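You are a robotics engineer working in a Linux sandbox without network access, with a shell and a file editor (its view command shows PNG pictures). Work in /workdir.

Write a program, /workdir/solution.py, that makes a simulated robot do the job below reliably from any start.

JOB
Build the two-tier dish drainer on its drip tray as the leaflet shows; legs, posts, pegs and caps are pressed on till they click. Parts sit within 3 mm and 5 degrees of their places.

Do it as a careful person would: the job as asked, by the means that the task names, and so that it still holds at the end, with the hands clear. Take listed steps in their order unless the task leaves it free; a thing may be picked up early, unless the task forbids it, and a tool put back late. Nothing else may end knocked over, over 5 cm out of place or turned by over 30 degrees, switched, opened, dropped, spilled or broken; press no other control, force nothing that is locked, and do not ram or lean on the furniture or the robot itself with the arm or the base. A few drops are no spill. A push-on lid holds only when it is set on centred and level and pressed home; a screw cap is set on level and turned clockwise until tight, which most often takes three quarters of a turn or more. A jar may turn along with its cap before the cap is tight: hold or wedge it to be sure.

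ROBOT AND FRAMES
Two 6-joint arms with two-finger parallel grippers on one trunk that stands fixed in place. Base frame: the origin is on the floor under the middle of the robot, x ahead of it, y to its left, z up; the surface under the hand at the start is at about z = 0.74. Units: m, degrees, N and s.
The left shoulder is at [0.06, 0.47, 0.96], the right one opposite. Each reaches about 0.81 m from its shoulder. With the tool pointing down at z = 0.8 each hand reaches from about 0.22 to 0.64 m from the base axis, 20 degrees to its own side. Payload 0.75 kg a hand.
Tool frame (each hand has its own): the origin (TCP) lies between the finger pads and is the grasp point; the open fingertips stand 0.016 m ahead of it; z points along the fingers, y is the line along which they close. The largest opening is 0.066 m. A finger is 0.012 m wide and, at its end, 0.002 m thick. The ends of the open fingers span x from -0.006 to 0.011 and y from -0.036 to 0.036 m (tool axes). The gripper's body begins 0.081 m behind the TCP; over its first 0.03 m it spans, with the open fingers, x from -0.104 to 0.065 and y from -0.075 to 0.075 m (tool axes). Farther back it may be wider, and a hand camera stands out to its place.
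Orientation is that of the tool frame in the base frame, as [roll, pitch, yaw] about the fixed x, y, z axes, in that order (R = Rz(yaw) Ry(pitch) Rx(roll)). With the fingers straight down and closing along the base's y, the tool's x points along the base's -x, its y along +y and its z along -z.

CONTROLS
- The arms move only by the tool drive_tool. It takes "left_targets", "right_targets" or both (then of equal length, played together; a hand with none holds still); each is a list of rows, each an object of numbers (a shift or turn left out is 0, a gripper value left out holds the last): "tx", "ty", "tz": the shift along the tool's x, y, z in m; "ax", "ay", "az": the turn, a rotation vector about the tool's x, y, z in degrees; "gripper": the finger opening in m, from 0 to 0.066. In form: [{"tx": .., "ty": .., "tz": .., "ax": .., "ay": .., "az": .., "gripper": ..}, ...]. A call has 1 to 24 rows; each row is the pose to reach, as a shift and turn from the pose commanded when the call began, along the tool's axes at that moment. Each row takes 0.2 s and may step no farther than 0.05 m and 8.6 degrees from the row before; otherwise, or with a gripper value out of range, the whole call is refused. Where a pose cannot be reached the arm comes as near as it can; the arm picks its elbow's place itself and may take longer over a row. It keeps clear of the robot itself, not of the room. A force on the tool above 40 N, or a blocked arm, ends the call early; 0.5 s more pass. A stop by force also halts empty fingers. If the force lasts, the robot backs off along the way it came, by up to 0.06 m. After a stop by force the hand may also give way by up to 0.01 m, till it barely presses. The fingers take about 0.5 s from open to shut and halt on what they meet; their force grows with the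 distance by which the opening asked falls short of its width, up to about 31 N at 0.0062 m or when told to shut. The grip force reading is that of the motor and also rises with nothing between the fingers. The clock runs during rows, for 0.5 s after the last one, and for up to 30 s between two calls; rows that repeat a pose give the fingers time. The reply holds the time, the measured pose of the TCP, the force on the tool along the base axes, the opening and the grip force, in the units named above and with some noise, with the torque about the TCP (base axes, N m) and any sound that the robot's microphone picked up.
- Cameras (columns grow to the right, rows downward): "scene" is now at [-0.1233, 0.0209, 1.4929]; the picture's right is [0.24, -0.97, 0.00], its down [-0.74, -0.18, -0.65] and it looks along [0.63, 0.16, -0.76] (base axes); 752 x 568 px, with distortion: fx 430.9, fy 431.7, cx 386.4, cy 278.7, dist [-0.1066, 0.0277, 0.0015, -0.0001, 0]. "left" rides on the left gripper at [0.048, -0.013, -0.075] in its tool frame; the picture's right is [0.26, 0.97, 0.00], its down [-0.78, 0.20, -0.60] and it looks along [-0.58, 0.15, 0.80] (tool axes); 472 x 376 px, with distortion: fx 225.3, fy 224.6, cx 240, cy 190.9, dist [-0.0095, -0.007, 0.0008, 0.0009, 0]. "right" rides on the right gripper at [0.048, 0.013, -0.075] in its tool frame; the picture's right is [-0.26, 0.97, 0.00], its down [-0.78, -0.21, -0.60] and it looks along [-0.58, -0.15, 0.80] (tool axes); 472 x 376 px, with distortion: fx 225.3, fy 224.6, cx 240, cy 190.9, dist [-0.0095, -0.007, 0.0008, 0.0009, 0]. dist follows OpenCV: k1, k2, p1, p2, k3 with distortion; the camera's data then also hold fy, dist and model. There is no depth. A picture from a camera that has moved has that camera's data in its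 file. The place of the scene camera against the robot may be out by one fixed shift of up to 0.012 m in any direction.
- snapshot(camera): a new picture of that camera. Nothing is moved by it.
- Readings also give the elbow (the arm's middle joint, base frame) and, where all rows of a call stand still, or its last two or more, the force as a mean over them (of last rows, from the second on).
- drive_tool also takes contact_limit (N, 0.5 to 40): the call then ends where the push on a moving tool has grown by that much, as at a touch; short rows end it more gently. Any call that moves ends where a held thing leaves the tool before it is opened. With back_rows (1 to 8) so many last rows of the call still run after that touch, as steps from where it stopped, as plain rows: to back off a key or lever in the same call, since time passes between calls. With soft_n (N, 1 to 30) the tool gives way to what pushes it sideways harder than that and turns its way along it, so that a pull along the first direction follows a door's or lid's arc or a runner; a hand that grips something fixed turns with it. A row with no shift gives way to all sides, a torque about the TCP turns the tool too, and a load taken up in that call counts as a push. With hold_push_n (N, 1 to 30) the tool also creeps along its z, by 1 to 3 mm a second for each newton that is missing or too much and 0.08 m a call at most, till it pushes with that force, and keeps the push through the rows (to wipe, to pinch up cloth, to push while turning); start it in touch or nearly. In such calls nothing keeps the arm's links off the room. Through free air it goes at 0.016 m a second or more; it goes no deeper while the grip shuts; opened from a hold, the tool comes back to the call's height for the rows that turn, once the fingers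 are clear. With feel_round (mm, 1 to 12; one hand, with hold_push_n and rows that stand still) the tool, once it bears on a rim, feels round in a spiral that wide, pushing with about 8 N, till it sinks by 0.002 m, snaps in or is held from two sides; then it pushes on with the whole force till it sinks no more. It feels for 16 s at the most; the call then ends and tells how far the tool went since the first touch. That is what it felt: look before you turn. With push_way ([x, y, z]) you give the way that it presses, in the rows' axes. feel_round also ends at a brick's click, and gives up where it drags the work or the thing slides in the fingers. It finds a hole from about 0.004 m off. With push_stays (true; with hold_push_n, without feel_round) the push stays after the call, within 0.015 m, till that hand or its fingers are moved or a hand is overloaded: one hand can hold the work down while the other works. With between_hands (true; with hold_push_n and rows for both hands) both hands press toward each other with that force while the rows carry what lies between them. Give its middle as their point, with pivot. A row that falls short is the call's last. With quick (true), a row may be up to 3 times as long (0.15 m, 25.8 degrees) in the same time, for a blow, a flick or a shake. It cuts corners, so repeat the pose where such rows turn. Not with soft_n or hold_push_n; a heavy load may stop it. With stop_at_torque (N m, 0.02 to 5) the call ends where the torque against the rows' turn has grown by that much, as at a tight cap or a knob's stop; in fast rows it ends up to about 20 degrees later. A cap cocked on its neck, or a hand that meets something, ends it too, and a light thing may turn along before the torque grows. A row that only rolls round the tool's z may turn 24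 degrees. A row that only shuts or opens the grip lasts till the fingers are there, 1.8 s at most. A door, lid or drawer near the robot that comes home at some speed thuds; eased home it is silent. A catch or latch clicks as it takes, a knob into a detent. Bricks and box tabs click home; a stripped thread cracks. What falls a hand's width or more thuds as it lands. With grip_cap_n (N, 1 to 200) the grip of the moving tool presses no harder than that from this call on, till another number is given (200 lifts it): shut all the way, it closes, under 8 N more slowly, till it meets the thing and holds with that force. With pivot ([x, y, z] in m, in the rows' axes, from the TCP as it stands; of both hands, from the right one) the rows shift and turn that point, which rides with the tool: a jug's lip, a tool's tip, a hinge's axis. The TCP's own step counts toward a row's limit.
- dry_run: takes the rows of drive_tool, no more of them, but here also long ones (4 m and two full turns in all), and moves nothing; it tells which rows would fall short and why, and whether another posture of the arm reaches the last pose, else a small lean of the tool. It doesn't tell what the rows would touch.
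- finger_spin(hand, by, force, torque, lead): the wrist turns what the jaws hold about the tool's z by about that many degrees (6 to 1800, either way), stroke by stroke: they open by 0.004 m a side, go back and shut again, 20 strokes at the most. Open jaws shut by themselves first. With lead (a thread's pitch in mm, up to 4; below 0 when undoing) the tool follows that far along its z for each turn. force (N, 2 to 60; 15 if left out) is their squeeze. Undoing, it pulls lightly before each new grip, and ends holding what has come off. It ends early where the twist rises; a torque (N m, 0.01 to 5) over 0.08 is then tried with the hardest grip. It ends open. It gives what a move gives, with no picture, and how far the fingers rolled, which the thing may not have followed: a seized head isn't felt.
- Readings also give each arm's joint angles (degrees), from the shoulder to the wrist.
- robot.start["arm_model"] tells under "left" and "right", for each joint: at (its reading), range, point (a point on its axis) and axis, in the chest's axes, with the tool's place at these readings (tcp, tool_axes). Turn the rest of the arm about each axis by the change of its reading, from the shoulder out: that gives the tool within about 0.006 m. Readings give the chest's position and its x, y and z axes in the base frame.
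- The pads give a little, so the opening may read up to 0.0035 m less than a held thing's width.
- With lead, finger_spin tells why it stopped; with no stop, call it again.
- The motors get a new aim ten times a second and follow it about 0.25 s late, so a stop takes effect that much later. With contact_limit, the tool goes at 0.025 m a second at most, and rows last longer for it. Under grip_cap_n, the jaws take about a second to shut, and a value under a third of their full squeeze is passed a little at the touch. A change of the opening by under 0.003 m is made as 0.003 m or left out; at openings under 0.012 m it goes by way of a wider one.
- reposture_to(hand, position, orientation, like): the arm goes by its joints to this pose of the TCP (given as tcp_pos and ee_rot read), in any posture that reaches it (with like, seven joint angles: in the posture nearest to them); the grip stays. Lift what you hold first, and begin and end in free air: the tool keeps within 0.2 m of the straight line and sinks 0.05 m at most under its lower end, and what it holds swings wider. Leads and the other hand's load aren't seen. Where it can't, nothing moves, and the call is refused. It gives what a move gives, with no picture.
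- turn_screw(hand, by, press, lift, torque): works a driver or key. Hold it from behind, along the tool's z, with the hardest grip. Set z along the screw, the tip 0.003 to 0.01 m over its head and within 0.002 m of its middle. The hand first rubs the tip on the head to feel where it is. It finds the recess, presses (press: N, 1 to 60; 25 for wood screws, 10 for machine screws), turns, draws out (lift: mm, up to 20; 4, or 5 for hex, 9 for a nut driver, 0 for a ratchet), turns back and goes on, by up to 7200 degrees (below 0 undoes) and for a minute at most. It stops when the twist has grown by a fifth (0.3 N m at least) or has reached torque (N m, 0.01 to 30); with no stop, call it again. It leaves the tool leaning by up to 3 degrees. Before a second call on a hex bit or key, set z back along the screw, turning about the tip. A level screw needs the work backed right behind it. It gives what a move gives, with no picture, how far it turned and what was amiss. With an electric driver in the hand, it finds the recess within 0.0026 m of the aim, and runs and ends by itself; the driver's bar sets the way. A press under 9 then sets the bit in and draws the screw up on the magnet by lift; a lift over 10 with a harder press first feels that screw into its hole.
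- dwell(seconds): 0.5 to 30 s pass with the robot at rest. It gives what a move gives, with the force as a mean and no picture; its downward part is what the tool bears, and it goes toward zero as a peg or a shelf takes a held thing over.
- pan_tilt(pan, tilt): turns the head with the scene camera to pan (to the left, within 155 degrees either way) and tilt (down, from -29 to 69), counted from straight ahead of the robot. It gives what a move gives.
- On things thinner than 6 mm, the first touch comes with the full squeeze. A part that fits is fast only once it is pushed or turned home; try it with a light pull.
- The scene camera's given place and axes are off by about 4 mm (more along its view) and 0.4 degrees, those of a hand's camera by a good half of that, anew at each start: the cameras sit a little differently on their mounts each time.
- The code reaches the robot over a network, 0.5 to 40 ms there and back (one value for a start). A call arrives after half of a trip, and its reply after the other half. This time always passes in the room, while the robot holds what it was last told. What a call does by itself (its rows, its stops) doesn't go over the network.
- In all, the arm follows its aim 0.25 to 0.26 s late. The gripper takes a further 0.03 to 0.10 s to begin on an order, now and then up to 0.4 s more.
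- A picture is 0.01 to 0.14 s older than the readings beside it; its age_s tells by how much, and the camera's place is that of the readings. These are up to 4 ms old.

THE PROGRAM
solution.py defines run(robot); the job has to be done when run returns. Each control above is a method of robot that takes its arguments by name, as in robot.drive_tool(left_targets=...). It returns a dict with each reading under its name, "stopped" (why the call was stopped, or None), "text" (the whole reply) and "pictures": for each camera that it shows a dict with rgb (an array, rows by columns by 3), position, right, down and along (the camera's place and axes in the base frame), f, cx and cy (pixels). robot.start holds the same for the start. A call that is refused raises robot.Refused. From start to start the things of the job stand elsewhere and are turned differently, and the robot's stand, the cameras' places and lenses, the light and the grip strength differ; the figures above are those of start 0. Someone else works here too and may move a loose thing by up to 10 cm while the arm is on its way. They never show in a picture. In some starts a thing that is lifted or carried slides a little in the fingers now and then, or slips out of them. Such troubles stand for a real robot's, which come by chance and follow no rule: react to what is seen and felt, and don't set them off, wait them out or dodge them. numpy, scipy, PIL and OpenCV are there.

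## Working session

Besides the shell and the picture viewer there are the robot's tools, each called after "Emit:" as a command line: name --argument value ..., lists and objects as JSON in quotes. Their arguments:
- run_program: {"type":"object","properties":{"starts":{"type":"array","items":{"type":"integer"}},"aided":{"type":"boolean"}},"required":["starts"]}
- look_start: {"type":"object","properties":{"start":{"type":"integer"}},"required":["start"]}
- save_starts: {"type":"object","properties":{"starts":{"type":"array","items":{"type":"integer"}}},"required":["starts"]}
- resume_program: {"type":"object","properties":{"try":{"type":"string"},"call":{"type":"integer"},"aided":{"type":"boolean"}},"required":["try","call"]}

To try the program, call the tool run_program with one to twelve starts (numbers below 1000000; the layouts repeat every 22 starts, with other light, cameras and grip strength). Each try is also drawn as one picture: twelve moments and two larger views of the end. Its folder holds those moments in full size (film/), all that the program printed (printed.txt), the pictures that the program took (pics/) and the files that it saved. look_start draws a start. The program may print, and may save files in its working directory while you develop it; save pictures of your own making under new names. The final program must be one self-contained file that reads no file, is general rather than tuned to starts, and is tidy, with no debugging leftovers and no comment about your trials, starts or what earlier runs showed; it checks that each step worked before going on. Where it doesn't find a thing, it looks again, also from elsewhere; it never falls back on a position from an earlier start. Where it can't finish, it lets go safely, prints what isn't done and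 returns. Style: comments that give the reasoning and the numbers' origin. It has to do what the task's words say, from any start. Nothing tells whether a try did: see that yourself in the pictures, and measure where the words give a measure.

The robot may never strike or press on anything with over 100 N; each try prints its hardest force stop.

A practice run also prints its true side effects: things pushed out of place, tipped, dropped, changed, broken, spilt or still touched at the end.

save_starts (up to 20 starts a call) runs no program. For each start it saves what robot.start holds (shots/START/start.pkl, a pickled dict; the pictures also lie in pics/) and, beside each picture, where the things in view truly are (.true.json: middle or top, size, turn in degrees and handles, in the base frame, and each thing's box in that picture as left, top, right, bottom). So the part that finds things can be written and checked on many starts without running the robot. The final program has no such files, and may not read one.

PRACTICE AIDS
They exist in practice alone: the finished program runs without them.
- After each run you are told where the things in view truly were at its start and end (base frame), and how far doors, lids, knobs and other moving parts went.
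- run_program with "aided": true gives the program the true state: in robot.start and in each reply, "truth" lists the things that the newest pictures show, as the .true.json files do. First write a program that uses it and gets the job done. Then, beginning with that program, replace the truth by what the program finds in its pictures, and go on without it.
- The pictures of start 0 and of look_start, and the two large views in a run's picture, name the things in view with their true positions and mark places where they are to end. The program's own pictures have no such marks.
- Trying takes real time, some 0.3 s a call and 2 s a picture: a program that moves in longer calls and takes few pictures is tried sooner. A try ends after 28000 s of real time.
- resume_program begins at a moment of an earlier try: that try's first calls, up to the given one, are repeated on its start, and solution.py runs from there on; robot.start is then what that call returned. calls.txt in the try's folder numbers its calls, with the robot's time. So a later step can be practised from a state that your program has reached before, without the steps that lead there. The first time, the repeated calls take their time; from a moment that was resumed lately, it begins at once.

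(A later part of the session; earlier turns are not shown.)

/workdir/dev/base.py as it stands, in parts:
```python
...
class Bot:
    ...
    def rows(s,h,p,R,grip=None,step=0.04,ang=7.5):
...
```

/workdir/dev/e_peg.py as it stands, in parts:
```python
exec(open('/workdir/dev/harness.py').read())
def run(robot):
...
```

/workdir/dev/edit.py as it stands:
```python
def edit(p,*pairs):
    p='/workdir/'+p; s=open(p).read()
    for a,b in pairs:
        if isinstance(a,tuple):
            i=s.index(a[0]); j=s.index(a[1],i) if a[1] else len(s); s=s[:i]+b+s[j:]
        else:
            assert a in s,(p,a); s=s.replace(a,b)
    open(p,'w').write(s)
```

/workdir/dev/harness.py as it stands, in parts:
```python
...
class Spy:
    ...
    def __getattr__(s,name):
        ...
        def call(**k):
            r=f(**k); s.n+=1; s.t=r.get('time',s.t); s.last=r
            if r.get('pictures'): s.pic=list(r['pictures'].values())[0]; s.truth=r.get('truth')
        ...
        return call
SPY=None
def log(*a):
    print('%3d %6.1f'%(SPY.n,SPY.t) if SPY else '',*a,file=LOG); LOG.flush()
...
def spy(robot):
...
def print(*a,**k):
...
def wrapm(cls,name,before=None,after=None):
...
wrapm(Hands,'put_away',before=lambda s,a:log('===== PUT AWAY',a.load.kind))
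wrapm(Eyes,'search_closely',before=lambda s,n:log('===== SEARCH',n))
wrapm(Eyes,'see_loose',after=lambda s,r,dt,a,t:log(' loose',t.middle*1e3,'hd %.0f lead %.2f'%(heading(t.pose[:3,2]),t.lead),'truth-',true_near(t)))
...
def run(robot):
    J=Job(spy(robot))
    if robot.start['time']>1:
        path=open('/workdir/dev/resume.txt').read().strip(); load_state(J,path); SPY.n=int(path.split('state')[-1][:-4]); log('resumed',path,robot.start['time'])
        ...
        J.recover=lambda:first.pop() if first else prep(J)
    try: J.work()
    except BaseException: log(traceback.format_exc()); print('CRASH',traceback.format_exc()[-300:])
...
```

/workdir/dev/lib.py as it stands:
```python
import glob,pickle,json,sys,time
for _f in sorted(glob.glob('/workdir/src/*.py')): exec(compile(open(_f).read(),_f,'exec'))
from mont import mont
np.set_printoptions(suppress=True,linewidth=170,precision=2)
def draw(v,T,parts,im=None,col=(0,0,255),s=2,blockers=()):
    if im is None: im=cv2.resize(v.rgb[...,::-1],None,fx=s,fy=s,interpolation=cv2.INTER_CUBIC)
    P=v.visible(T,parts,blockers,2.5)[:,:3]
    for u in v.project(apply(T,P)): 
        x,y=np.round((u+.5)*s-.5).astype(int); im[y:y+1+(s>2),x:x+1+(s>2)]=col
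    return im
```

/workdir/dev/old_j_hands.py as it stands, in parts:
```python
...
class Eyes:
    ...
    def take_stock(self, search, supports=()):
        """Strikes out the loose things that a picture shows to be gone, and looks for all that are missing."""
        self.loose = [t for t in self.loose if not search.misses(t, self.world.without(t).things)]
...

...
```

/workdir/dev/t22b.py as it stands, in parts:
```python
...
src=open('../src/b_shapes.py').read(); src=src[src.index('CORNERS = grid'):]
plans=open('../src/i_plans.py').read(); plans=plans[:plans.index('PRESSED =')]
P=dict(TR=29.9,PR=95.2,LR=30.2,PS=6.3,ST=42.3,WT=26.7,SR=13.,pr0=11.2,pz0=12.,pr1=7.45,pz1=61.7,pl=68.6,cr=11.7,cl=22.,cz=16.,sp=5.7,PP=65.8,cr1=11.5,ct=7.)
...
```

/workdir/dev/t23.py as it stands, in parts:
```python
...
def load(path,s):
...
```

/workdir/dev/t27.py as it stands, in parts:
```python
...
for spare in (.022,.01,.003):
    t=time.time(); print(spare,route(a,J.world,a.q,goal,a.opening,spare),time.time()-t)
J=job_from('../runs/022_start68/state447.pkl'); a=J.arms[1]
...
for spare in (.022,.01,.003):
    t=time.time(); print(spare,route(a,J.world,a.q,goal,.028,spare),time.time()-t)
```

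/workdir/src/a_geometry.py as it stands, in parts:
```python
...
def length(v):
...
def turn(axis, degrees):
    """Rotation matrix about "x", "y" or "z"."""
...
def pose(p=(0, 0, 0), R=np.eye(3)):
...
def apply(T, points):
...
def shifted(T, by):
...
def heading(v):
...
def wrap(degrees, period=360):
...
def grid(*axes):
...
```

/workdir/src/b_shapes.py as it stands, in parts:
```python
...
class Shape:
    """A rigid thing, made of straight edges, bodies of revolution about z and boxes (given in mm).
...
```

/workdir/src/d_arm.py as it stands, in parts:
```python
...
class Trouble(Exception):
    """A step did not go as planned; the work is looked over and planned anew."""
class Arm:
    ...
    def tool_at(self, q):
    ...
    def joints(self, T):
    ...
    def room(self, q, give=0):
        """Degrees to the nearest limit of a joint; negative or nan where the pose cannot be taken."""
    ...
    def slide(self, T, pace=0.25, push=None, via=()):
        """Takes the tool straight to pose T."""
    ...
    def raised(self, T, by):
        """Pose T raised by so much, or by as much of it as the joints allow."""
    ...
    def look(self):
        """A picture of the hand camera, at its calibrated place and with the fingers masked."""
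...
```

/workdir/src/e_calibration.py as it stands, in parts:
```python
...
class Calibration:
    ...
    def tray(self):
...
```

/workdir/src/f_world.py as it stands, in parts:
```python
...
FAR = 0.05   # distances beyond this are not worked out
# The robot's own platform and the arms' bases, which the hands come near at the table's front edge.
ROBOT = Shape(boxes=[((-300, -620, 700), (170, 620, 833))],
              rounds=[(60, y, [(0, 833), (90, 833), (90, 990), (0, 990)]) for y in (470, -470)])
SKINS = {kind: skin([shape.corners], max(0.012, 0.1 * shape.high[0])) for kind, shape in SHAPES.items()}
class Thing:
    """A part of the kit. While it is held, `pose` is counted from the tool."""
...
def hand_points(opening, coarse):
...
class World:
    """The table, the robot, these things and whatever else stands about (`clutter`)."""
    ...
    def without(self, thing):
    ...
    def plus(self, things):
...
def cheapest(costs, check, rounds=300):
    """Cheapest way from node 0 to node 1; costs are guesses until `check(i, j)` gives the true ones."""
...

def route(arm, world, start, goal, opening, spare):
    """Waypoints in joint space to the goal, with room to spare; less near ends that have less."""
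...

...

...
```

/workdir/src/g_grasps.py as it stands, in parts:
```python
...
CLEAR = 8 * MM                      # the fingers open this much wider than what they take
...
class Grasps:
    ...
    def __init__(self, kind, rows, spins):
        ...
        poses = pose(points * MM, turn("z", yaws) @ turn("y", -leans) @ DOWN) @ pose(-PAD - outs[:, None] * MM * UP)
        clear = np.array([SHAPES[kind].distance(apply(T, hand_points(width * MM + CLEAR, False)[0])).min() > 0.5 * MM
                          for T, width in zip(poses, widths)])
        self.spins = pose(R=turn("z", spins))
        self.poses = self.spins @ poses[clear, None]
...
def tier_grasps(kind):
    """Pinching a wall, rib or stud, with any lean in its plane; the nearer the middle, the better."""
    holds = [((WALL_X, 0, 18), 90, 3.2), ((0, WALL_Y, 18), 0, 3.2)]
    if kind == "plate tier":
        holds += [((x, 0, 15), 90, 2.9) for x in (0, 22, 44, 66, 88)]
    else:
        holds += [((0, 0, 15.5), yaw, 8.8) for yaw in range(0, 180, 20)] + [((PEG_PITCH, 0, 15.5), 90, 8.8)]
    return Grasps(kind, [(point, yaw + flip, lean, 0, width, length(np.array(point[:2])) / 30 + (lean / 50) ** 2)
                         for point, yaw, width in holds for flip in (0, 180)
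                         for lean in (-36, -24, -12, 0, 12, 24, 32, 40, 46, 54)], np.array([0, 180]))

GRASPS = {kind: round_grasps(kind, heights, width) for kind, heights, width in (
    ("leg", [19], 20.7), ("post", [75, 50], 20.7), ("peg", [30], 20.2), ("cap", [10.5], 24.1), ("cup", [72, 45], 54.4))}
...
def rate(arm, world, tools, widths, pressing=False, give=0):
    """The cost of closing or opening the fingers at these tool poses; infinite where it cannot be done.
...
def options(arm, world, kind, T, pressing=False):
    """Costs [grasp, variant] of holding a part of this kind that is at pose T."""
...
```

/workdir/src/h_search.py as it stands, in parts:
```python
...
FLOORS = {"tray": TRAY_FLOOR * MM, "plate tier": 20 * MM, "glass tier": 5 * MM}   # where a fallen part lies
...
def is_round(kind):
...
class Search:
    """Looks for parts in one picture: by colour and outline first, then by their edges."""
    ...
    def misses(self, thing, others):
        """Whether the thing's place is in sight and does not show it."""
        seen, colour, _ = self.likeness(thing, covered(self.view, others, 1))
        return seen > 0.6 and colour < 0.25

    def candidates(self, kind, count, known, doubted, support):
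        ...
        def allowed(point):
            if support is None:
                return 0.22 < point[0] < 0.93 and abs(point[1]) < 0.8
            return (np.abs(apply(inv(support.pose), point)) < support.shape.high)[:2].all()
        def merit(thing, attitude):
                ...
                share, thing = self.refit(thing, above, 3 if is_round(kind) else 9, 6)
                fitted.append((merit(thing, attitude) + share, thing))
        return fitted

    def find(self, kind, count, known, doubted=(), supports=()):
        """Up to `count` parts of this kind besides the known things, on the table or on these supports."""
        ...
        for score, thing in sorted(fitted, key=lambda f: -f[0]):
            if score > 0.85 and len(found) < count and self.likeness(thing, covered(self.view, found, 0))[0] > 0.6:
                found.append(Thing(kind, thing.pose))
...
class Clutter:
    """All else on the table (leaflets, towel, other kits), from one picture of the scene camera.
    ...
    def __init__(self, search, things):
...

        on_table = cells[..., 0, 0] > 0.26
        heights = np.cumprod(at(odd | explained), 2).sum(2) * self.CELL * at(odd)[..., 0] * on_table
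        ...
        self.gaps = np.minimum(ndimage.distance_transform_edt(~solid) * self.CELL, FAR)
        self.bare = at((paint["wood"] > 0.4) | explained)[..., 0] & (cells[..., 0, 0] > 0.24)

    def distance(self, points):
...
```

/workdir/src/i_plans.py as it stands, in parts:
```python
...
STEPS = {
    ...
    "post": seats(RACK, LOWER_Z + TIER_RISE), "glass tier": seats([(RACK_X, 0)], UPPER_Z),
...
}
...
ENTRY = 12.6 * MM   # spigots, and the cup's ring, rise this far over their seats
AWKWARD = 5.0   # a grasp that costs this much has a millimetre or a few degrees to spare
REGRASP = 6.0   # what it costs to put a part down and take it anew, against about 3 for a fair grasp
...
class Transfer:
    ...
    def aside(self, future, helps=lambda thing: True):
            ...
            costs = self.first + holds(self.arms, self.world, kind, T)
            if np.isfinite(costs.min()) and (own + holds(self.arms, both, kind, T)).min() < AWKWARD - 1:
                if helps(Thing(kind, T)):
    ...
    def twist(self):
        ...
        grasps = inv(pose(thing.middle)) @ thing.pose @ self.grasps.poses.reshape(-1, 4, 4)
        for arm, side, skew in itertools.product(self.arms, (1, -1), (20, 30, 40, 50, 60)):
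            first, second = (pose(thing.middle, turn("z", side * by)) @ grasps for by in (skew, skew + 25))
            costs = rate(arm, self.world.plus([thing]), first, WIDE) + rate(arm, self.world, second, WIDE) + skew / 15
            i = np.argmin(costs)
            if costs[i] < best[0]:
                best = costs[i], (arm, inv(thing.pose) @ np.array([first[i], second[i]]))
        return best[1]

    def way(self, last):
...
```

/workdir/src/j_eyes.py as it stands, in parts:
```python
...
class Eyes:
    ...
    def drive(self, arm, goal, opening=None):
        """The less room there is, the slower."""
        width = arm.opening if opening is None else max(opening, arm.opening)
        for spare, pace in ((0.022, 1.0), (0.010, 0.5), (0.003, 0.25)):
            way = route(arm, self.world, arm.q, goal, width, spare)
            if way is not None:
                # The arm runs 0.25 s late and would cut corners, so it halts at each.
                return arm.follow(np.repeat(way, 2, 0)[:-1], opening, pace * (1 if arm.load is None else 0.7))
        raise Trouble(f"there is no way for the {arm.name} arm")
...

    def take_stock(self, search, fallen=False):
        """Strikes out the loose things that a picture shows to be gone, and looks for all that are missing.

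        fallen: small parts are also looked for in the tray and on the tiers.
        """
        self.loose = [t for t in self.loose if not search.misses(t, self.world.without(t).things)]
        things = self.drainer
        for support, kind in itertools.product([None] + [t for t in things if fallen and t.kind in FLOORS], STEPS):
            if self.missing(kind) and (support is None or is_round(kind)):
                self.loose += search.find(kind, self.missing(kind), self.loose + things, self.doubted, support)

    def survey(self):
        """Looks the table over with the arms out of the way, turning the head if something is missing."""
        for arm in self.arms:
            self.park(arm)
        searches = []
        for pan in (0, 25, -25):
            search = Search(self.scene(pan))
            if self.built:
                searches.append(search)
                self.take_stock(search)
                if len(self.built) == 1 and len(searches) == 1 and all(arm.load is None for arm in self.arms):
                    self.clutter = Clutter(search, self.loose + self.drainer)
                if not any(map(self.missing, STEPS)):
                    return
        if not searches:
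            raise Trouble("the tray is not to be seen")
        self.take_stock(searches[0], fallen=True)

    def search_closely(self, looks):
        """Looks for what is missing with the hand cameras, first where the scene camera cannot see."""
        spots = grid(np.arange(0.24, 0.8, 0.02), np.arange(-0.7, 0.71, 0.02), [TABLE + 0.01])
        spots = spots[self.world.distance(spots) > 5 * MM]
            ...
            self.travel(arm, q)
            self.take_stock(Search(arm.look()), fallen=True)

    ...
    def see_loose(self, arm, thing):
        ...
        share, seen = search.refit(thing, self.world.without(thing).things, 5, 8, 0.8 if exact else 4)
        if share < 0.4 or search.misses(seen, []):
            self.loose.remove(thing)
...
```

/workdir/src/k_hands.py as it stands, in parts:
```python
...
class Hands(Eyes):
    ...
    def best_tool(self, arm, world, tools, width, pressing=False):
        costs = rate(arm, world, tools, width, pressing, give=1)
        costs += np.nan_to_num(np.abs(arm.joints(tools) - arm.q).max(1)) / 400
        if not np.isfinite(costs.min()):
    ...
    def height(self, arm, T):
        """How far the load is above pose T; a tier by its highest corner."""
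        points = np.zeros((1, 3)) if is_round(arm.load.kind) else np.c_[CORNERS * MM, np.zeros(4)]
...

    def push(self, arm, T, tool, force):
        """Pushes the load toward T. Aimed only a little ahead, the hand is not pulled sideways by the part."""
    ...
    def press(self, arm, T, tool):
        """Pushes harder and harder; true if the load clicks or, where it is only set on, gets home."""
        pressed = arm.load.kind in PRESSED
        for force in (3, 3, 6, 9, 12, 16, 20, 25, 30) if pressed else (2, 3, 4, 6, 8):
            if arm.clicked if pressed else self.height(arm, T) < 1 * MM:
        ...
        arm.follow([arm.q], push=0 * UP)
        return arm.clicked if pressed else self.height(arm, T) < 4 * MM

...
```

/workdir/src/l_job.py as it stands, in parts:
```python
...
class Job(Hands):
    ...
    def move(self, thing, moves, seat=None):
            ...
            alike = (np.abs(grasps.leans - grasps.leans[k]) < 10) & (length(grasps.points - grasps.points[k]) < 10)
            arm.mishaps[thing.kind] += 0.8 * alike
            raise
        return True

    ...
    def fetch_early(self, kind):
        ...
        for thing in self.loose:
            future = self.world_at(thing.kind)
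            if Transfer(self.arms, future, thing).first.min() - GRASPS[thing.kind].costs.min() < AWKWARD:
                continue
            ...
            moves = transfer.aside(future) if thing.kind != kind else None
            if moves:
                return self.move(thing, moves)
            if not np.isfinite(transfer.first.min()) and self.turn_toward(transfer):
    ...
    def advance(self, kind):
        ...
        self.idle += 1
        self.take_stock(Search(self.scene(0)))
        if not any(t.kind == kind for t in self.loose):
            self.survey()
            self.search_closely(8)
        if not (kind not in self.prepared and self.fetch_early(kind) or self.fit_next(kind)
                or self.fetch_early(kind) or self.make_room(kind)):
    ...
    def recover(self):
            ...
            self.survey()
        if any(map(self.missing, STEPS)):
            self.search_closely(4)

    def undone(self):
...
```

```bash
cd /workdir/dev; python - <<'EOF'
from edit import edit
edit('src/f_world.py',
("""# The robot's own platform and the arms' bases, which the hands come near at the table's front edge.
ROBOT = Shape(boxes=[((-300, -620, 700), (170, 620, 833))],""",
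"""EDGE = 0.24  # the table's front edge
# The robot's own platform and the arms' bases, with the 0.01 m more by which it keeps clear of itself.
ROBOT = Shape(boxes=[((-300, -620, 700), (178, 620, 841))],"""),
(("def route(",None),'''def route(arm, world, start, goal, opening, spare, strays):
    """Waypoints in joint space to the goal, with room to spare; less near ends that have less.

    The waypoints tried lie above the ends and between them, with so many random `strays` round those.
    """
    ends = np.array([start, goal])
    tools = arm.tool_at(ends)
    middle = ends.mean(0)
    nodes = [ends] + [arm.joints(shifted(tools, rise * UP)) for rise in (0.04, 0.09, 0.16)]
    for back in (8, 18, 32):   # raising the shoulder lifts the hand; bending the elbow draws it in
        nodes += [np.vstack([ends, middle]) + (0, -back, fold, 0, 0, 0) for fold in (0, 0.8 * back)]
    nodes = np.vstack(nodes + [[(q[0], -10, 100, 0, 70, q[5]) for q in (*ends, middle)]])
    random = np.random.default_rng(arm.looks)
    scatter = random.normal(size=(strays, 6)) * random.uniform(2, 14, (strays, 1)) * (1, 0.7, 1, 2, 1.3, 2.5)
    nodes = np.vstack([nodes, random.choice(np.vstack([nodes] + [ends] * 5), strays) + scatter])
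    nodes = nodes[(np.arange(len(nodes)) < 2) | (arm.room(nodes) > 0)]
    slack = world.slack(arm, nodes, opening, arm.load, coarse=True)
    levers = np.array([0.6, 0.6, 0.5, 0.33, 0.33, 0.33]) * DEG

    def wanted(q):
        away = np.abs((q[:, None] - ends) * levers).max(2)
        return np.minimum(spare, (slack[:2] - 2 * MM + 0.2 * away).min(1))

    def check(i, j):
        q = np.linspace(nodes[i], nodes[j], int(apart[i, j] / 0.015) + 3)[1:-1]
        if (world.slack(arm, q, opening, arm.load, coarse=True) < wanted(q)).any():
            return np.inf
        # A load is kept over the table, away from its edge.
        overhang = np.clip((EDGE + 0.08 - arm.tool_at(q)[:, 0, 3]) / 0.02, 0, 10).mean()
        return apart[i, j] * (1 + overhang * (arm.load is not None))

    nodes = nodes[slack >= wanted(nodes)]
    apart = length((nodes[:, None] - nodes) * levers) + 0.03
    # Among many waypoints only neighbours are joined.
    near = apart <= np.sort(apart, 1)[:, min(len(nodes) - 1, 15 if strays else 99), None]
    way = cheapest(np.where(near | near.T, apart, np.inf), check)
    return None if way is None else nodes[way[1:]]
'''))
edit('src/j_eyes.py',
("""        for spare, pace in ((0.022, 1.0), (0.010, 0.5), (0.003, 0.25)):
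            way = route(arm, self.world, arm.q, goal, width, spare)
""","""        for (spare, pace), strays in itertools.product(((0.022, 1.0), (0.010, 0.5), (0.003, 0.25)), (0, 200)):
            way = route(arm, self.world, arm.q, goal, width, spare, strays)
"""),
("opening, pace * (1 if arm.load is None else 0.7))","opening, min(pace, 1 if arm.load is None else 0.4))"),
('''"""The less room there is, the slower."""''','''"""The less room there is, the slower; a load is carried gently."""'''),
(("        things = self.drainer\n        for support, kind in","    def survey"),'''        things = self.drainer
        # The large and gaudy things come first, so that no dark corner of theirs passes for a leg.
        for kind in ("plate tier", "glass tier", "cup", "post", "peg", "cap", "leg"):
            if self.missing(kind):
                supports = [t for t in things if fallen and t.kind in FLOORS and is_round(kind)]
                self.loose += search.find(kind, self.missing(kind), self.loose + things, self.doubted, supports)

'''),
(("        searches = []\n        for pan in","    def search_closely"),'''        searches = []
        for pan in (0, 25, -25):
            search = Search(self.scene(pan))
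            if self.built:
                searches.append(search)
                self.take_stock(search)
                if not any(map(self.missing, STEPS)):
                    break
        if not searches:
            raise Trouble("the tray is not to be seen")
        if len(self.built) == 1:   # later the drainer hides too much
            self.clutter = Clutter(searches[0], self.loose + self.drainer)

'''),
("def take_stock(self, search, fallen=False):","def take_stock(self, search):"),
('''looks for all that are missing.

        fallen: small parts are also looked for in the tray and on the tiers.
        """''','''looks for all that are missing."""'''),
("if fallen and t.kind in FLOORS and is_round(kind)]","if t.kind in FLOORS and is_round(kind)]   # a part may have fallen on them"),
("self.take_stock(Search(arm.look()), fallen=True)","self.take_stock(Search(arm.look()))"),
("""        if share < 0.4 or search.misses(seen, []):""","""        # Right fits find 0.6 to 0.95 of the edges; a tier that is off by a slat finds half of them.
        if share < (0.48 if is_round(thing.kind) else 0.58) or search.misses(seen, []):"""),
)
edit('src/h_search.py',
("return seen > 0.6 and colour < 0.25","return seen > 0.6 and colour < 0.2"),
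("""                fitted.append((merit(thing, attitude) + share, thing))
""","""                # The studs and shadows of a support lend edges, and nothing lies inside another thing.
                sunk = World(known).distance(apply(thing.pose, SKINS[kind])).min() < -4 * MM
                fitted.append((merit(thing, attitude) + share - 0.1 * (support is not None) - 0.2 * sunk, thing))
"""),
("            if score > 0.85 and len","            # True parts score 1 to 1.6, other things up to 0.8.\n            if score > 0.87 and len"),
("cells[..., 0, 0] > 0.26","cells[..., 0, 0] > EDGE + 0.02"),("(cells[..., 0, 0] > 0.24)","(cells[..., 0, 0] > EDGE)"),
("return 0.22 < point[0] < 0.93","return EDGE - 0.02 < point[0] < 0.93"),
)
edit('src/g_grasps.py',
("""        clear = np.array([SHAPES[kind].distance(apply(T, hand_points(width * MM + CLEAR, False)[0])).min() > 0.5 * MM
                          for T, width in zip(poses, widths)])
""","""        hands = (hand_points(width * MM + CLEAR, False) for width in widths)
        clear = np.array([(SHAPES[kind].distance(apply(T, hand)) > need - 1 * MM).all()
                          for T, (hand, need) in zip(poses, hands)])
"""),
('''    """Pinching a wall, rib or stud, with any lean in its plane; the nearer the middle, the better."""''',
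'''    """Pinching a wall, rib or stud, with any lean in its plane; the nearer the middle, the better.

    Beyond 40 degrees the camera gets so low that the tier's wall hides the drainer from it.
    """'''),
("""[(point, yaw + flip, lean, 0, width, length(np.array(point[:2])) / 30 + (lean / 50) ** 2)
""","""[(point, yaw + flip, lean, 0, width,
                          length(np.array(point[:2])) / 30 + (lean / 50) ** 2 + max(lean - 40, 0) / 5)
"""))
edit('src/i_plans.py',
("AWKWARD = 5.0 ","AWKWARD = 3.8 "),
(".min() < AWKWARD - 1:",".min() < AWKWARD - 0.5:"),
(("        for arm, side, skew in itertools.product","            i = np.argmin(costs)"),'''        for arm, side, skew in itertools.product(self.arms, (1, -1), (20, 30, 40, 50, 60)):
            first, second = (pose(thing.middle, turn("z", side * by)) @ grasps for by in (skew, skew + 25))
            costs = rate(arm, self.world.plus([thing]), first, WIDE) + rate(arm, self.world, second, WIDE) + skew / 15
            if np.isfinite(costs.min()):   # best if it can then be taken; else the more it points to the arm, the better
                after = second[0] @ inv(self.grasps.poses[0, 0])
                across = abs(wrap(heading(after[:3, 2]) - heading(thing.middle - arm.origin), 180))
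                costs += min(holds(self.arms, self.world, thing.kind, after).min(), 12 + across / 10)
'''))
edit('src/k_hands.py',
(('        """How far the load is above pose T;','    def push'),'''        """How far the load is above pose T; a tier by its highest corner, which is at most twice its middle's height."""
        off = inv(T) @ arm.tool @ arm.load.pose
        if is_round(arm.load.kind):
            return off[2, 3]
        return min(apply(off, np.c_[CORNERS * MM, np.zeros(4)])[:, 2].max(), 2 * off[2, 3])

'''),
("else (2, 3, 4, 6, 8):","else (2, 3.5, 5):"),
("return arm.clicked if pressed else self.height(arm, T) < 4 * MM","return arm.clicked or not pressed"),
('"""Pushes harder and harder; true if the load clicks or, where it is only set on, gets home."""','"""Pushes harder and harder till the load clicks, and tells whether it did; tiers and cup are only set on."""'),
)
edit('src/l_job.py',
(("            future = self.world_at(thing.kind)\n","            if moves:\n"),'''            future, least = self.world_at(thing.kind), GRASPS[thing.kind].costs.min()
            later = Transfer(self.arms, future, thing).first.min()
            if later - least < AWKWARD:
                continue
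            transfer = Transfer(self.arms, self.world, thing)
            moves = transfer.aside(future) if thing.kind != kind and transfer.first.min() < later - 0.5 else None
'''),
("""            arm.mishaps[thing.kind] += 0.8 * alike
""","""            arm.mishaps[thing.kind] += 0.8 * alike
            self.loose = [t for t in self.loose if t is not thing]   # it may have been touched, and is found anew
"""))
edit('dev/t27.py',("a.opening,spare)","a.opening,spare,200)"),(".028,spare)",".028,spare,200)"))
EOF
python t27.py
```

```text
[36.59 64.2  41.56  4.06 37.8  -6.55] [ 45.07  46.16  51.9   52.93  46.59 111.33] [ 1.37 23.99]
0.022 [[ 32.68  53.7   48.41 -10.98  49.51  13.85]
 [ 34.82  36.79  60.96  -5.34  29.31  34.01]
 [ 39.79  42.47  46.09  29.5   33.41  57.  ]
 [ 46.81  39.09  50.44  23.94  45.   102.13]
 [ 45.07  46.16  51.9   52.93  46.59 111.33]] 0.04171609878540039
0.01 [[ 34.33  54.98  53.29   7.45  38.85  10.25]
 [ 34.82  36.79  60.96  -5.34  29.31  34.01]
 [ 30.83  43.34  57.16  26.23  38.27  59.4 ]
 [ 40.37  45.39  47.09  35.9   51.73  93.29]
 [ 45.07  46.16  51.9   52.93  46.59 111.33]] 0.030373811721801758
0.003 [[ 34.33  54.98  53.29   7.45  38.85  10.25]
 [ 34.82  36.79  60.96  -5.34  29.31  34.01]
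 [ 30.83  43.34  57.16  26.23  38.27  59.4 ]
 [ 40.37  45.39  47.09  35.9   51.73  93.29]
 [ 45.07  46.16  51.9   52.93  46.59 111.33]] 0.030121326446533203
[  63.87   55.81   28.03  -31.72   44.23 -142.32] [36.58 64.25 41.46  4.07 37.85 -6.57] [23.28  1.33]
0.022 [[  61.61   46.59   39.76  -28.32   45.29 -125.52]
 [  61.97   35.97   40.86  -26.7    42.03  -90.82]
 [  50.22   42.03   49.15  -13.82   41.04  -74.45]
 [  40.22   48.19   45.18  -16.08   37.12  -67.43]
 [  31.88   63.48   36.66  -12.95   42.99  -24.61]
 [  36.58   64.25   41.46    4.07   37.85   -6.57]] 0.0387568473815918
0.01 [[  61.61   46.59   39.76  -28.32   45.29 -125.52]
 [  61.97   35.97   40.86  -26.7    42.03  -90.82]
 [  48.61   35.07   40.97  -23.01   33.92  -77.58]
 [  40.47   35.51   39.63  -15.76   44.99  -54.26]
 [  35.38   29.35   40.86    5.47   38.95  -25.39]
 [  31.52   54.88   43.22   15.16   45.74  -13.37]
 [  36.58   64.25   41.46    4.07   37.85   -6.57]] 0.04633188247680664
0.003 [[  62.8    47.87   37.78  -23.27   42.06 -128.47]
 [  61.61   46.59   39.76  -28.32   45.29 -125.52]
 [  61.97   35.97   40.86  -26.7    42.03  -90.82]
 [  48.61   35.07   40.97  -23.01   33.92  -77.58]
 [  40.47   35.51   39.63  -15.76   44.99  -54.26]
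 [  35.38   29.35   40.86    5.47   38.95  -25.39]
 [  31.52   54.88   43.22   15.16   45.74  -13.37]
 [  36.58   64.25   41.46    4.07   37.85   -6.57]] 0.04826974868774414
```

```bash
cd /workdir/dev; python - <<'EOF'
from edit import edit
edit('src/f_world.py',
("""        if (world.slack(arm, q, opening, arm.load, coarse=True) < wanted(q)).any():""","""        if not (world.slack(arm, q, opening, arm.load, coarse=True) >= wanted(q)).all():"""),
("    nodes = nodes[slack >= wanted(nodes)]\n","    nodes = np.vstack([ends, nodes[2:][slack[2:] >= wanted(nodes[2:])]])\n"))
edit('src/l_job.py',
("""        self.take_stock(Search(self.scene(0)))
        if not any(t.kind == kind for t in self.loose):
            self.survey()
            self.search_closely(8)
""","""        known = len(self.loose)
        self.take_stock(Search(self.scene(0)))
        if len(self.loose) < known or not any(t.kind == kind for t in self.loose):
            self.survey()
            self.search_closely(8)
"""))
edit('src/j_eyes.py',
("""        spots = grid(np.arange(0.24, 0.8, 0.02)""","""        if not any(map(self.missing, STEPS)):
            return
        spots = grid(np.arange(EDGE, 0.8, 0.02)"""))
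edit('src/l_job.py',("""        if any(map(self.missing, STEPS)):
            self.search_closely(4)
""","""        self.search_closely(4)
"""))
edit('dev/harness.py',
("""            r=f(**k); s.n+=1""","""            drop=False
            if name=='drive_tool' and DROP[0]:
                key=list(k)[0]; rows=k[key]; n=FAULT.integers(1,max(len(rows)-2,2)); DROP[0]=False; drop=True
                k={key:[dict(r,gripper=0.066) if i>=n else r for i,r in enumerate(rows[:n+4])]}; log('INJECT drop at row',n,'of',len(rows))
            r=f(**k)
            if drop: r=dict(r,stopped='left the tool')
            s.n+=1"""),
("SPY=None\n","SPY=None; DROP=[False]; CONF=json.load(open('/workdir/dev/conf.json')); FAULT=None\n"),
("wrapm(Eyes,'search_closely',before=lambda s,n:log(","wrapm(Eyes,'travel',before=lambda s,a,*x:a.load is not None and FAULT.random()<CONF['drop'].get(a.load.kind,0) and [s.park(o) for o in s.arms if o is not a] and DROP.__setitem__(0,True))\nwrapm(Eyes,'search_closely',before=lambda s,n:any(map(s.missing,STEPS)) and log("),
("    J=Job(spy(robot))\n","    global FAULT\n    FAULT=np.random.default_rng(int(robot.start['pictures']['scene']['rgb'].sum()) if robot.start['time']<1 else 1)\n    J=Job(spy(robot))\n"),
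("    try: J.work()","    try: J.work()"),
)
EOF
echo '{"drop":{}}' > conf.json; grep -n "def run" -A8 harness.py | head -12; cat t19.py | head -40; ls /tmp/w*.pkl | wc -l
```

```text
108:def run(robot):
109-    global FAULT
110-    FAULT=np.random.default_rng(int(robot.start['pictures']['scene']['rgb'].sum()) if robot.start['time']<1 else 1)
111-    J=Job(spy(robot))
112-    if robot.start['time']>1:
113-        path=open('/workdir/dev/resume.txt').read().strip(); load_state(J,path); SPY.n=int(path.split('state')[-1][:-4]); log('resumed',path,robot.start['time'])
114-        prep=Job.recover; first=[1]
115-        J.recover=lambda:first.pop() if first else prep(J)
116-    try: J.work()
from lib import *
np.seterr(all='ignore')
def load(l):
    d=pickle.load(open(f'../shots/{l}/start.pkl','rb'))
    class R: start=d
    J=Job(R); th,gaps,bare=pickle.load(open(f'/tmp/w{l}.pkl','rb')); C=Clutter.__new__(Clutter); C.gaps,C.bare=gaps,bare; J.clutter=C
    J.calibration.place[:]=(*th[0][1][:2,3],heading(th[0][1][:3,0])); J.loose=[Thing(k,T) for k,T in th[1:]]
    return J
def sim(J,verbose=False):
    out=[]
    for kind in STEPS:
        line=''
        for _ in range(6):
            p=J.fetch_early(kind)
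            if not p: break
            t,m,_=p; line+=' <%s %s>'%(t.kind,np.round(t.middle[:2],2)); t.pose=m[-1][2]
        while J.open_seats(kind) and any(t.kind==kind for t in J.loose):
            p=J.choose(kind)
            if not p:
                line+=' FAIL'+str([(np.round(t.middle[:2],2).tolist(),float(round(Transfer(J.arms,J.world,t).first.min(),1))) for t in J.loose if t.kind==kind])+str([float(round(holds(J.arms,J.world,kind,J.calibration.tray@s,kind in PRESSED).min(),1)) for s in J.open_seats(kind)]); break
            t,m,seat=p; g=GRASPS[kind]; w=J.world.without(t); P=t.pose; worst=0
            for a,k,T in m:
                T=J.calibration.tray@seat if T is None else T
                worst=max(worst,rate(a,w,P@g.poses[k],g.widths[k]).min(),rate(a,w,T@g.poses[k],g.widths[k]).min()); P=T
            line+=' '+'>'.join('%s%.0f'%(a.name[0],g.leans[k])+('' if is_round(kind) else str(g.points[k][:2].astype(int).tolist())) for a,k,_ in m)+('!%.0f'%worst if worst>3 else '')
            J.loose.remove(t); J.built.append(Thing(kind,seat))
        J.loose=[t for t in J.loose if t.kind!=kind]; J.built+=[Thing(kind,s) for s in J.open_seats(kind)]
        out.append(kind[:3]+line)
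    return ' | '.join(out)
if __name__=='__main__':
  for l in map(int,sys.argv[1:]):
    t0=time.time(); o=sim(load(l)); print(l,'%.0fs'%(time.time()-t0),o,flush=True)
22
```

```bash
cd /workdir/dev; cat > t19.py <<'EOF'
from lib import *
np.seterr(all='ignore')
def fake_follow(self,w,opening=None,pace=1.,push=None):
    self.reading=np.array(w[-1])-self.errors[:6]; self.slow=getattr(self,'slow',0)+(pace<0.3 and len(w)>0 and opening is not None)
    if opening is not None: self.opening=opening
Arm.follow=fake_follow
class Sim(Job):
    out=''
    def survey(s):
        for a in s.arms: s.park(a)
        for t in s.all:
            if t not in s.loose and not any(a.load is not None and a.load.was is t for a in s.arms): s.loose.append(t)
    def scene(s,p): return None
    def take_stock(s,x): pass
    def search_closely(s,n): pass
    def recover(s):
        for a in s.arms:
            if a.tool[2,3]<TABLE+.27: a.slide(a.raised(a.tool,HOVER))
        s.survey()
        for a in s.arms:
            if a.load is not None: s.put_away(a)
    def see_loose(s,a,t): pass
    def see_load(s,a,v): return True
    def close_on(s,arm,thing,grasp,width):
        tool=s.best_tool(arm,s.world.without(thing),thing.pose@grasp,width); s.worst=rate(arm,s.world.without(thing),tool[None],width)[0]
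        s.travel(arm,arm.joints(s.clear_of(arm,tool,thing)),min(width+CLEAR,WIDE)); arm.slide(tool); arm.opening=width-.001; return tool
    def take(s,arm,thing,k):
        g=GRASPS[thing.kind]; tool=s.close_on(arm,thing,g.poses[k],g.widths[k]); arm.load=Thing(thing.kind,inv(tool)@thing.pose); arm.load.was=thing; arm.source=thing.pose; s.loose.remove(thing); arm.slide(arm.raised(arm.tool,HOVER))
        s.out+=' %s:%s%.0f'%(thing.kind[:3],arm.name[0],g.leans[k])+('' if is_round(thing.kind) else str(g.points[k][:2].astype(int).tolist()))+('!%.0f'%s.worst if s.worst>3 else '')
    def put_down(s,arm,T):
        tool=s.bring_over(arm,T); arm.slide(tool); t=arm.load.was; t.pose=T; s.loose.append(t); s.let_go(arm,t,arm.opening+.001); s.out+='>(%.0f,%.0f)'%tuple(t.middle[:2]*100)
    def fit_on(s,arm,seat):
        T=s.calibration.tray@seat; tool=s.bring_over(arm,T,arm.load.kind in PRESSED); w=rate(arm,s.world,tool[None],arm.opening+.001,arm.load.kind in PRESSED)[0]; s.out+='^%.0f'%w if w>3 else ''
        arm.slide(tool); s.all.remove(arm.load.was); k=arm.load.kind; s.built.append(Thing(k,seat)); s.let_go(arm,Thing(k,T),arm.opening+.001)
    def twist(s,arm,thing,tools):
        s.close_on(arm,thing,tools[:1],WIDE); a=(thing.pose@tools[1])[:3,1]; h=heading(a)+90; R=turn('z',wrap(h-heading(thing.pose[:3,2]),180)); thing.pose=pose(thing.middle,R)@inv(pose(thing.middle))@thing.pose; s.let_go(arm,thing,.03); s.out+=' TWIST '+thing.kind
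Arm.grip=lambda s,o:setattr(s,'opening',o); Arm.look=lambda s:None
Search=lambda v:None
def load(l,noise=0):
    d=pickle.load(open(f'../shots/{l}/start.pkl','rb'))
    class R: start=d; Refused=KeyError
    J=Sim(R); th,gaps,bare=pickle.load(open(f'/tmp/w{l}.pkl','rb')); C=Clutter.__new__(Clutter); C.gaps,C.bare=gaps,bare; J.clutter=C
    J.calibration.place[:]=(*th[0][1][:2,3],heading(th[0][1][:3,0])); J.all=[Thing(k,T) for k,T in th[1:]]; J.built=[Thing('tray',np.eye(4))]
    r=np.random.default_rng(noise+100*l)
    if noise:
        for a in J.arms: a.errors[:6]=r.normal(size=6)*(1.5,.7,.7,2.5,1.5,1.5); a.errors[12:]=r.normal(size=3)*(.005,.004,.002)
    return J
if __name__=='__main__':
  for l in map(int,sys.argv[2:]):
    t0=time.time(); J=load(l,int(sys.argv[1])); print=lambda x:setattr(J,'out',J.out+' [%s]'%x[23:]); J.work(); del print
    print(l,'%.0fs'%(time.time()-t0),J.undone() or 'ok',J.out,flush=True)
EOF
(timeout 560 python t19.py 1 0 1 2 3 4 5 6 7 8 9 10 > /tmp/o0 2>&1 & timeout 560 python t19.py 1 11 12 13 14 15 16 17 18 19 20 21 > /tmp/o1 2>&1; wait) ; cat /tmp/o0 /tmp/o1
```

```text
Traceback (most recent call last):
  File "/workdir/dev/t19.py", line 50, in <module>
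    t0=time.time(); J=load(l,int(sys.argv[1])); print=lambda x:setattr(J,'out',J.out+' [%s]'%x[23:]); J.work(); del print
                                                                                                      ~~~~~~^^
  File "/workdir/src/l_job.py", line 147, in work
    self.advance(next(iter(self.undone())))
    ~~~~~~~~~~~~^^^^^^^^^^^^^^^^^^^^^^^^^^^
  File "/workdir/src/l_job.py", line 107, in advance
    self.take_stock(Search(self.scene(0)))
                    ~~~~~~^^^^^^^^^^^^^^^
  File "/workdir/src/h_search.py", line 112, in __init__
    self.view, self.paint = view, colours(view)
                                  ~~~~~~~^^^^^^
  File "/workdir/src/h_search.py", line 20, in colours
    rgb = cv2.GaussianBlur(view.rgb.astype(np.float32), (0, 0), 0.5) + 12
                           ^^^^^^^^
AttributeError: 'NoneType' object has no attribute 'rgb'
Traceback (most recent call last):
  File "/workdir/dev/t19.py", line 50, in <module>
    t0=time.time(); J=load(l,int(sys.argv[1])); print=lambda x:setattr(J,'out',J.out+' [%s]'%x[23:]); J.work(); del print
                                                                                                      ~~~~~~^^
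  File "/workdir/src/l_job.py", line 147, in work
    self.advance(next(iter(self.undone())))
    ~~~~~~~~~~~~^^^^^^^^^^^^^^^^^^^^^^^^^^^
  File "/workdir/src/l_job.py", line 107, in advance
    self.take_stock(Search(self.scene(0)))
                    ~~~~~~^^^^^^^^^^^^^^^
  File "/workdir/src/h_search.py", line 112, in __init__
    self.view, self.paint = view, colours(view)
                                  ~~~~~~~^^^^^^
  File "/workdir/src/h_search.py", line 20, in colours
    rgb = cv2.GaussianBlur(view.rgb.astype(np.float32), (0, 0), 0.5) + 12
                           ^^^^^^^^
AttributeError: 'NoneType' object has no attribute 'rgb'
```

```bash
cd /workdir/dev; python - <<'EOF'
from edit import edit
edit('dev/t19.py',("Search=lambda v:None","import lib; lib.Search=lambda v:None"),("print=lambda x:setattr(J,'out',J.out+' [%s]'%x[23:]); J.work(); del print","lib.print=lambda x:setattr(J,'out',J.out+' [%s]'%x[23:]); J.work()"))
EOF
(timeout 560 python t19.py 1 0 1 2 3 4 5 6 7 8 9 10 > /tmp/o0 2>&1 & timeout 560 python t19.py 1 11 12 13 14 15 16 17 18 19 20 21 > /tmp/o1 2>&1; wait) ; cat /tmp/o0 /tmp/o1
```

```text
0 97s ok  leg:l58 leg:l102!inf>(53,60) leg:l-38!inf leg:l122!inf>(53,60) leg:l-102!inf>(33,35) leg:l45 leg:l-38 pla:l-12[0, 0] cup:l38 pos:l-12 pos:l24 pos:l-12 pos:l-12 gla:l-36[112, 0] peg:r102!4>(43,-10) peg:r114!inf>(33,-15) peg:l-42 peg:l-45!inf peg:r-58 cap:l12 cap:l38 cap:l12 cap:l12
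1 77s ok  TWIST leg leg:l128!inf>(43,20) leg:l-45!inf leg:r-52!inf leg:l-48!inf leg:l-48!inf pla:l-24[0, 0] cup:r-38 pos:l24 pos:l-58 pos:l12 pos:l38 gla:r32[0, 0] peg:r-90!inf>(33,-25) peg:r-52 peg:r-66!inf peg:r-42 cap:l24 cap:r24 cap:r-45 cap:r12
2 91s ok  TWIST peg peg:r-52>(33,-25) leg:l-90!inf>(33,25) leg:l52!inf>(53,30) leg:l-12 leg:r52 leg:l-42 leg:l-52!inf pla:l-12[0, 0] cup:r24 pos:l12 pos:l32 pos:l-12 pos:l-12 gla:r40[0, 0] peg:r-58 peg:r-58 peg:r24 cap:l12 cap:r32 cap:l12 cap:r12
3 88s ok  peg:r122!inf>(53,-35) cap:r42>(28,-10) leg:l-90!inf>(28,20) leg:r-42 leg:l58 leg:l66!inf leg:l-52!inf pla:l-12[22, 0] cup:r-12 pos:l58 pos:l-12 pos:l32 pos:l12 gla:r24[0, 0] peg:r-42 peg:r-58 peg:r-42 cap:r24 cap:l24 cap:r12 cap:r38
4 107s ok  cap:r42>(58,-45) leg:r102!inf>(28,-15) leg:r-66>(33,-10) leg:l45 leg:r-42!inf leg:l-52!inf leg:r-42 pla:l-12[0, 0] cup:r12 pos:l12 pos:l-42 pos:l0 pos:l24 gla:r40[0, 0] peg:r-52 peg:r-66 peg:r-42 cap:l38 cap:r32 cap:l12 cap:r12
5 80s {'peg': 1, 'cap': 4}  leg:l122!inf>(53,40) leg:l-38 leg:r52 leg:r45!inf leg:r-52!inf pla:l-24[0, 0] cup:r12 pos:l-32 pos:l-58 pos:l-12 pos:l-32 gla:r24[0, 0] peg:r-66!inf peg:r-58!inf [no peg can be brought to its seat] [no peg can be brought to its seat] [no peg can be brought to its seat]
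11 34s {'leg': 1, 'plate tier': 1, 'cup': 1, 'post': 4, 'glass tier': 1, 'peg': 3, 'cap': 4}  leg:r-52 leg:r-78!inf>(28,0) leg:r-38!inf leg:l-48!inf [no leg can be brought to its seat] [no leg can be brought to its seat] [no leg can be brought to its seat]
12 69s {'peg': 2, 'cap': 4}  TWIST peg peg:r135>(53,-40) leg:l58!inf^inf leg:r78!inf>(38,-10) leg:r-38 leg:l66!inf leg:r-52 pla:l40[0, 67] cup:r-12 pos:l42 pos:l-38>(38,10) pos:r-38 pos:l24 pos:l-38>(38,10) pos:r-38 gla:r24[0, 0] peg:r-42 [no peg can be brought to its seat] [no peg can be brought to its seat] [no peg can be brought to its seat]
13 83s ok  cap:r32>(58,-50) TWIST leg leg:r-45!inf leg:r-42 leg:l66!inf leg:r-48 pla:l-24[44, 0] cup:r-12 pos:l24 pos:l-38>(38,15) pos:r-38!inf pos:l12 pos:l45 gla:r-12[0, 0] peg:r114!inf>(53,-40) peg:r-42 peg:r-42 peg:r-42 cap:l24 cap:r12 cap:r-24 cap:r12
14 78s {'peg': 1, 'cap': 4}  leg:l52!inf leg:r52 leg:r-38 leg:r48 pla:l32[44, 0] cup:r-12 pos:l32 pos:l-38>(38,10) pos:r-38 pos:l-12 pos:l52 gla:r-24[0, 0] peg:r-66!inf peg:r102!inf>(53,-40) peg:r-42 [no peg can be brought to its seat] [no peg can be brought to its seat] [no peg can be brought to its seat]
15 92s {'peg': 2, 'cap': 4}  leg:l45 leg:r132!5>(43,-60) leg:r-38 leg:l45 leg:l-38!inf pla:l24[0, 0] cup:r12 pos:l-12 pos:l-58 pos:l12 pos:l-32 gla:r32[0, 0] peg:r-42 [no peg can be brought to its seat] [no peg can be brought to its seat] [no peg can be brought to its seat]
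16 76s {'peg': 2, 'cap': 4}  cap:r42>(53,-35) leg:l45!inf leg:r-42!inf leg:l-45!inf leg:r-52 pla:l0[0, 0]>(49,24) pla:l40[88, 0] cup:r-42 pos:l-45 pos:l-48>(43,10) pos:r-48 pos:l38 pos:l-48>(43,10) pos:r-48 gla:r24[0, 0] peg:r-42 [no peg can be brought to its seat] [no peg can be brought to its seat] [no peg can be brought to its seat]
17 114s ok  cap:l32>(28,10) leg:r52 leg:l58 leg:l-90!inf>(33,20) leg:l-45 leg:r-42!inf pla:l-12[0, 0] cup:r38 pos:l32 pos:l12 pos:l0 pos:l12 gla:r-36[112, 0] peg:r102>(33,-15) peg:r66!inf>(33,15) peg:l-12 peg:l-45 peg:r-45 cap:r38 cap:l12 cap:l12 cap:r24
```

```bash
cd /workdir/dev; python - <<'EOF'
from edit import edit
edit('src/k_hands.py',("""        costs = rate(arm, world, tools, width, pressing, give=1)
""","""        costs = np.minimum(*(rate(arm, world, tools, width, pressing, give) + 8 * give for give in (0, 1)))
"""))
EOF
cat > t29.py <<'EOF'
from t19 import *
for l in map(int,sys.argv[1:]):
    J=load(l,1); J.loose=list(J.all); tr=J.calibration.tray
    print(l,'tray',J.calibration.place)
    for k in ('leg','peg'):
      for t in J.loose:
        if t.kind==k: print(' ',k,np.round(t.middle[:2],3),'hd %.0f'%heading(t.pose[:3,2]),'now %.1f'%Transfer(J.arms,J.world,t).first.min(),'later %.1f'%Transfer(J.arms,J.world_at(k),t).first.min())
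      W=J.world_at(k)
      for s in STEPS[k]:
        print('   seat',np.round((tr@s)[:2,3],2),[['%.1f'%options(a,w,k,tr@s,True).min() for a in J.arms] for w in (W,W.plus([Thing(k,tr@x) for x in STEPS[k] if x is not s]))])
EOF
python t29.py 11 15 16 14 12 | sed "s/'//g"
```

```text
11 tray [  0.49  -0.12 -89.  ]
  leg [ 0.63 -0.15] hd -133 now 1.5 later 1.5
  leg [0.65 0.06] hd -142 now inf later inf
  leg [0.32 0.14] hd -163 now 1.2 later 1.2
  leg [0.28 0.03] hd -174 now 2.3 later 2.3
   seat [0.42 0.02] [[1.0, 1.0], [1.0, 1.0]]
   seat [0.55 0.03] [[1.4, 1.3], [1.4, 1.3]]
   seat [ 0.43 -0.2 ] [[inf, 0.8], [inf, 0.8]]
   seat [ 0.56 -0.19] [[inf, 0.9], [inf, 0.9]]
  peg [ 0.57 -0.43] hd -1 now 2.8 later 2.8
  peg [ 0.66 -0.3 ] hd -76 now 5.2 later 5.2
  peg [ 0.56 -0.35] hd 90 now 2.0 later 2.3
   seat [ 0.49 -0.02] [[0.6, 0.5], [0.6, 0.5]]
   seat [ 0.49 -0.09] [[0.6, 0.5], [0.7, 0.5]]
   seat [ 0.49 -0.15] [[1.1, 0.5], [3.0, 0.5]]
15 tray [  0.49  -0.03 -90.  ]
  leg [ 0.61 -0.05] hd 71 now 8.3 later 8.3
  leg [0.31 0.2 ] hd 102 now 1.5 later 1.5
  leg [0.32 0.34] hd 92 now 1.4 later 1.4
  leg [0.34 0.01] hd 114 now 2.0 later 2.0
   seat [0.42 0.12] [[0.8, 1.3], [0.8, 1.3]]
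   seat [0.55 0.12] [[1.0, inf], [1.0, inf]]
   seat [ 0.42 -0.1 ] [[1.1, 0.8], [1.1, 0.8]]
   seat [ 0.55 -0.1 ] [[inf, 0.9], [inf, 0.9]]
  peg [ 0.33 -0.18] hd -63 now 2.0 later 2.0
   seat [0.49 0.07] [[0.5, 0.6], [0.5, 0.6]]
   seat [0.49 0.01] [[0.5, 0.5], [0.5, 0.5]]
   seat [ 0.49 -0.06] [[0.6, 0.5], [0.6, 0.5]]
16 tray [  0.54  -0.12 -91.  ]
  leg [0.34 0.21] hd 83 now 1.1 later 1.1
  leg [ 0.33 -0.12] hd -73 now 1.3 later 1.3
  leg [0.37 0.05] hd 174 now 1.2 later 1.2
  leg [ 0.41 -0.12] hd 145 now 1.2 later 1.2
   seat [0.47 0.03] [[1.1, 1.0], [1.1, 1.0]]
   seat [0.6  0.02] [[1.9, inf], [1.9, inf]]
   seat [ 0.47 -0.19] [[inf, 0.8], [inf, 0.8]]
   seat [ 0.6 -0.2] [[inf, 0.9], [inf, 0.9]]
  peg [ 0.4  -0.25] hd -79 now 2.0 later 1.7
   seat [ 0.54 -0.02] [[0.6, 0.5], [0.6, 0.6]]
   seat [ 0.54 -0.09] [[0.8, 0.5], [1.0, 0.5]]
   seat [ 0.54 -0.15] [[inf, 0.5], [inf, 0.5]]
14 tray [  0.52  -0.1  -94.  ]
  leg [ 0.33 -0.02] hd -140 now 2.0 later 2.0
  leg [ 0.3  -0.19] hd 82 now 1.8 later 1.8
  leg [0.32 0.04] hd -120 now 1.6 later 1.6
  leg [ 0.3  -0.09] hd -73 now 1.4 later 1.4
   seat [0.47 0.05] [[1.0, 1.1], [1.0, 1.1]]
   seat [0.6  0.04] [[1.4, inf], [1.4, inf]]
   seat [ 0.45 -0.17] [[inf, 0.8], [inf, 0.8]]
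   seat [ 0.58 -0.18] [[inf, 0.9], [inf, 0.9]]
  peg [ 0.59 -0.37] hd 32 now 2.7 later 2.7
  peg [ 0.64 -0.51] hd 90 now 2.3 later 2.3
   seat [0.53 0.  ] [[0.5, 0.6], [0.5, 0.6]]
   seat [ 0.52 -0.06] [[0.6, 0.5], [0.6, 0.5]]
   seat [ 0.52 -0.13] [[1.0, 0.5], [1.1, 0.5]]
12 tray [  0.54  -0.13 -90.  ]
  leg [0.34 0.04] hd -17 now 2.0 later 2.0
  leg [ 0.41 -0.08] hd 56 now 2.5 later 2.5
  leg [0.38 0.16] hd 32 now 1.7 later 1.7
  leg [ 0.38 -0.19] hd 78 now 1.4 later 1.4
   seat [0.48 0.01] [[1.0, 1.0], [1.0, 1.0]]
   seat [0.6  0.01] [[1.6, inf], [1.6, inf]]
   seat [ 0.48 -0.2 ] [[inf, 0.8], [inf, 0.8]]
   seat [ 0.6 -0.2] [[inf, 0.9], [inf, 0.9]]
  peg [ 0.7  -0.14] hd 89 now inf later inf
   seat [ 0.54 -0.03] [[0.6, 0.6], [0.6, 0.6]]
   seat [ 0.54 -0.1 ] [[0.8, 0.5], [1.0, 0.5]]
   seat [ 0.54 -0.16] [[inf, 0.5], [inf, 0.5]]
```

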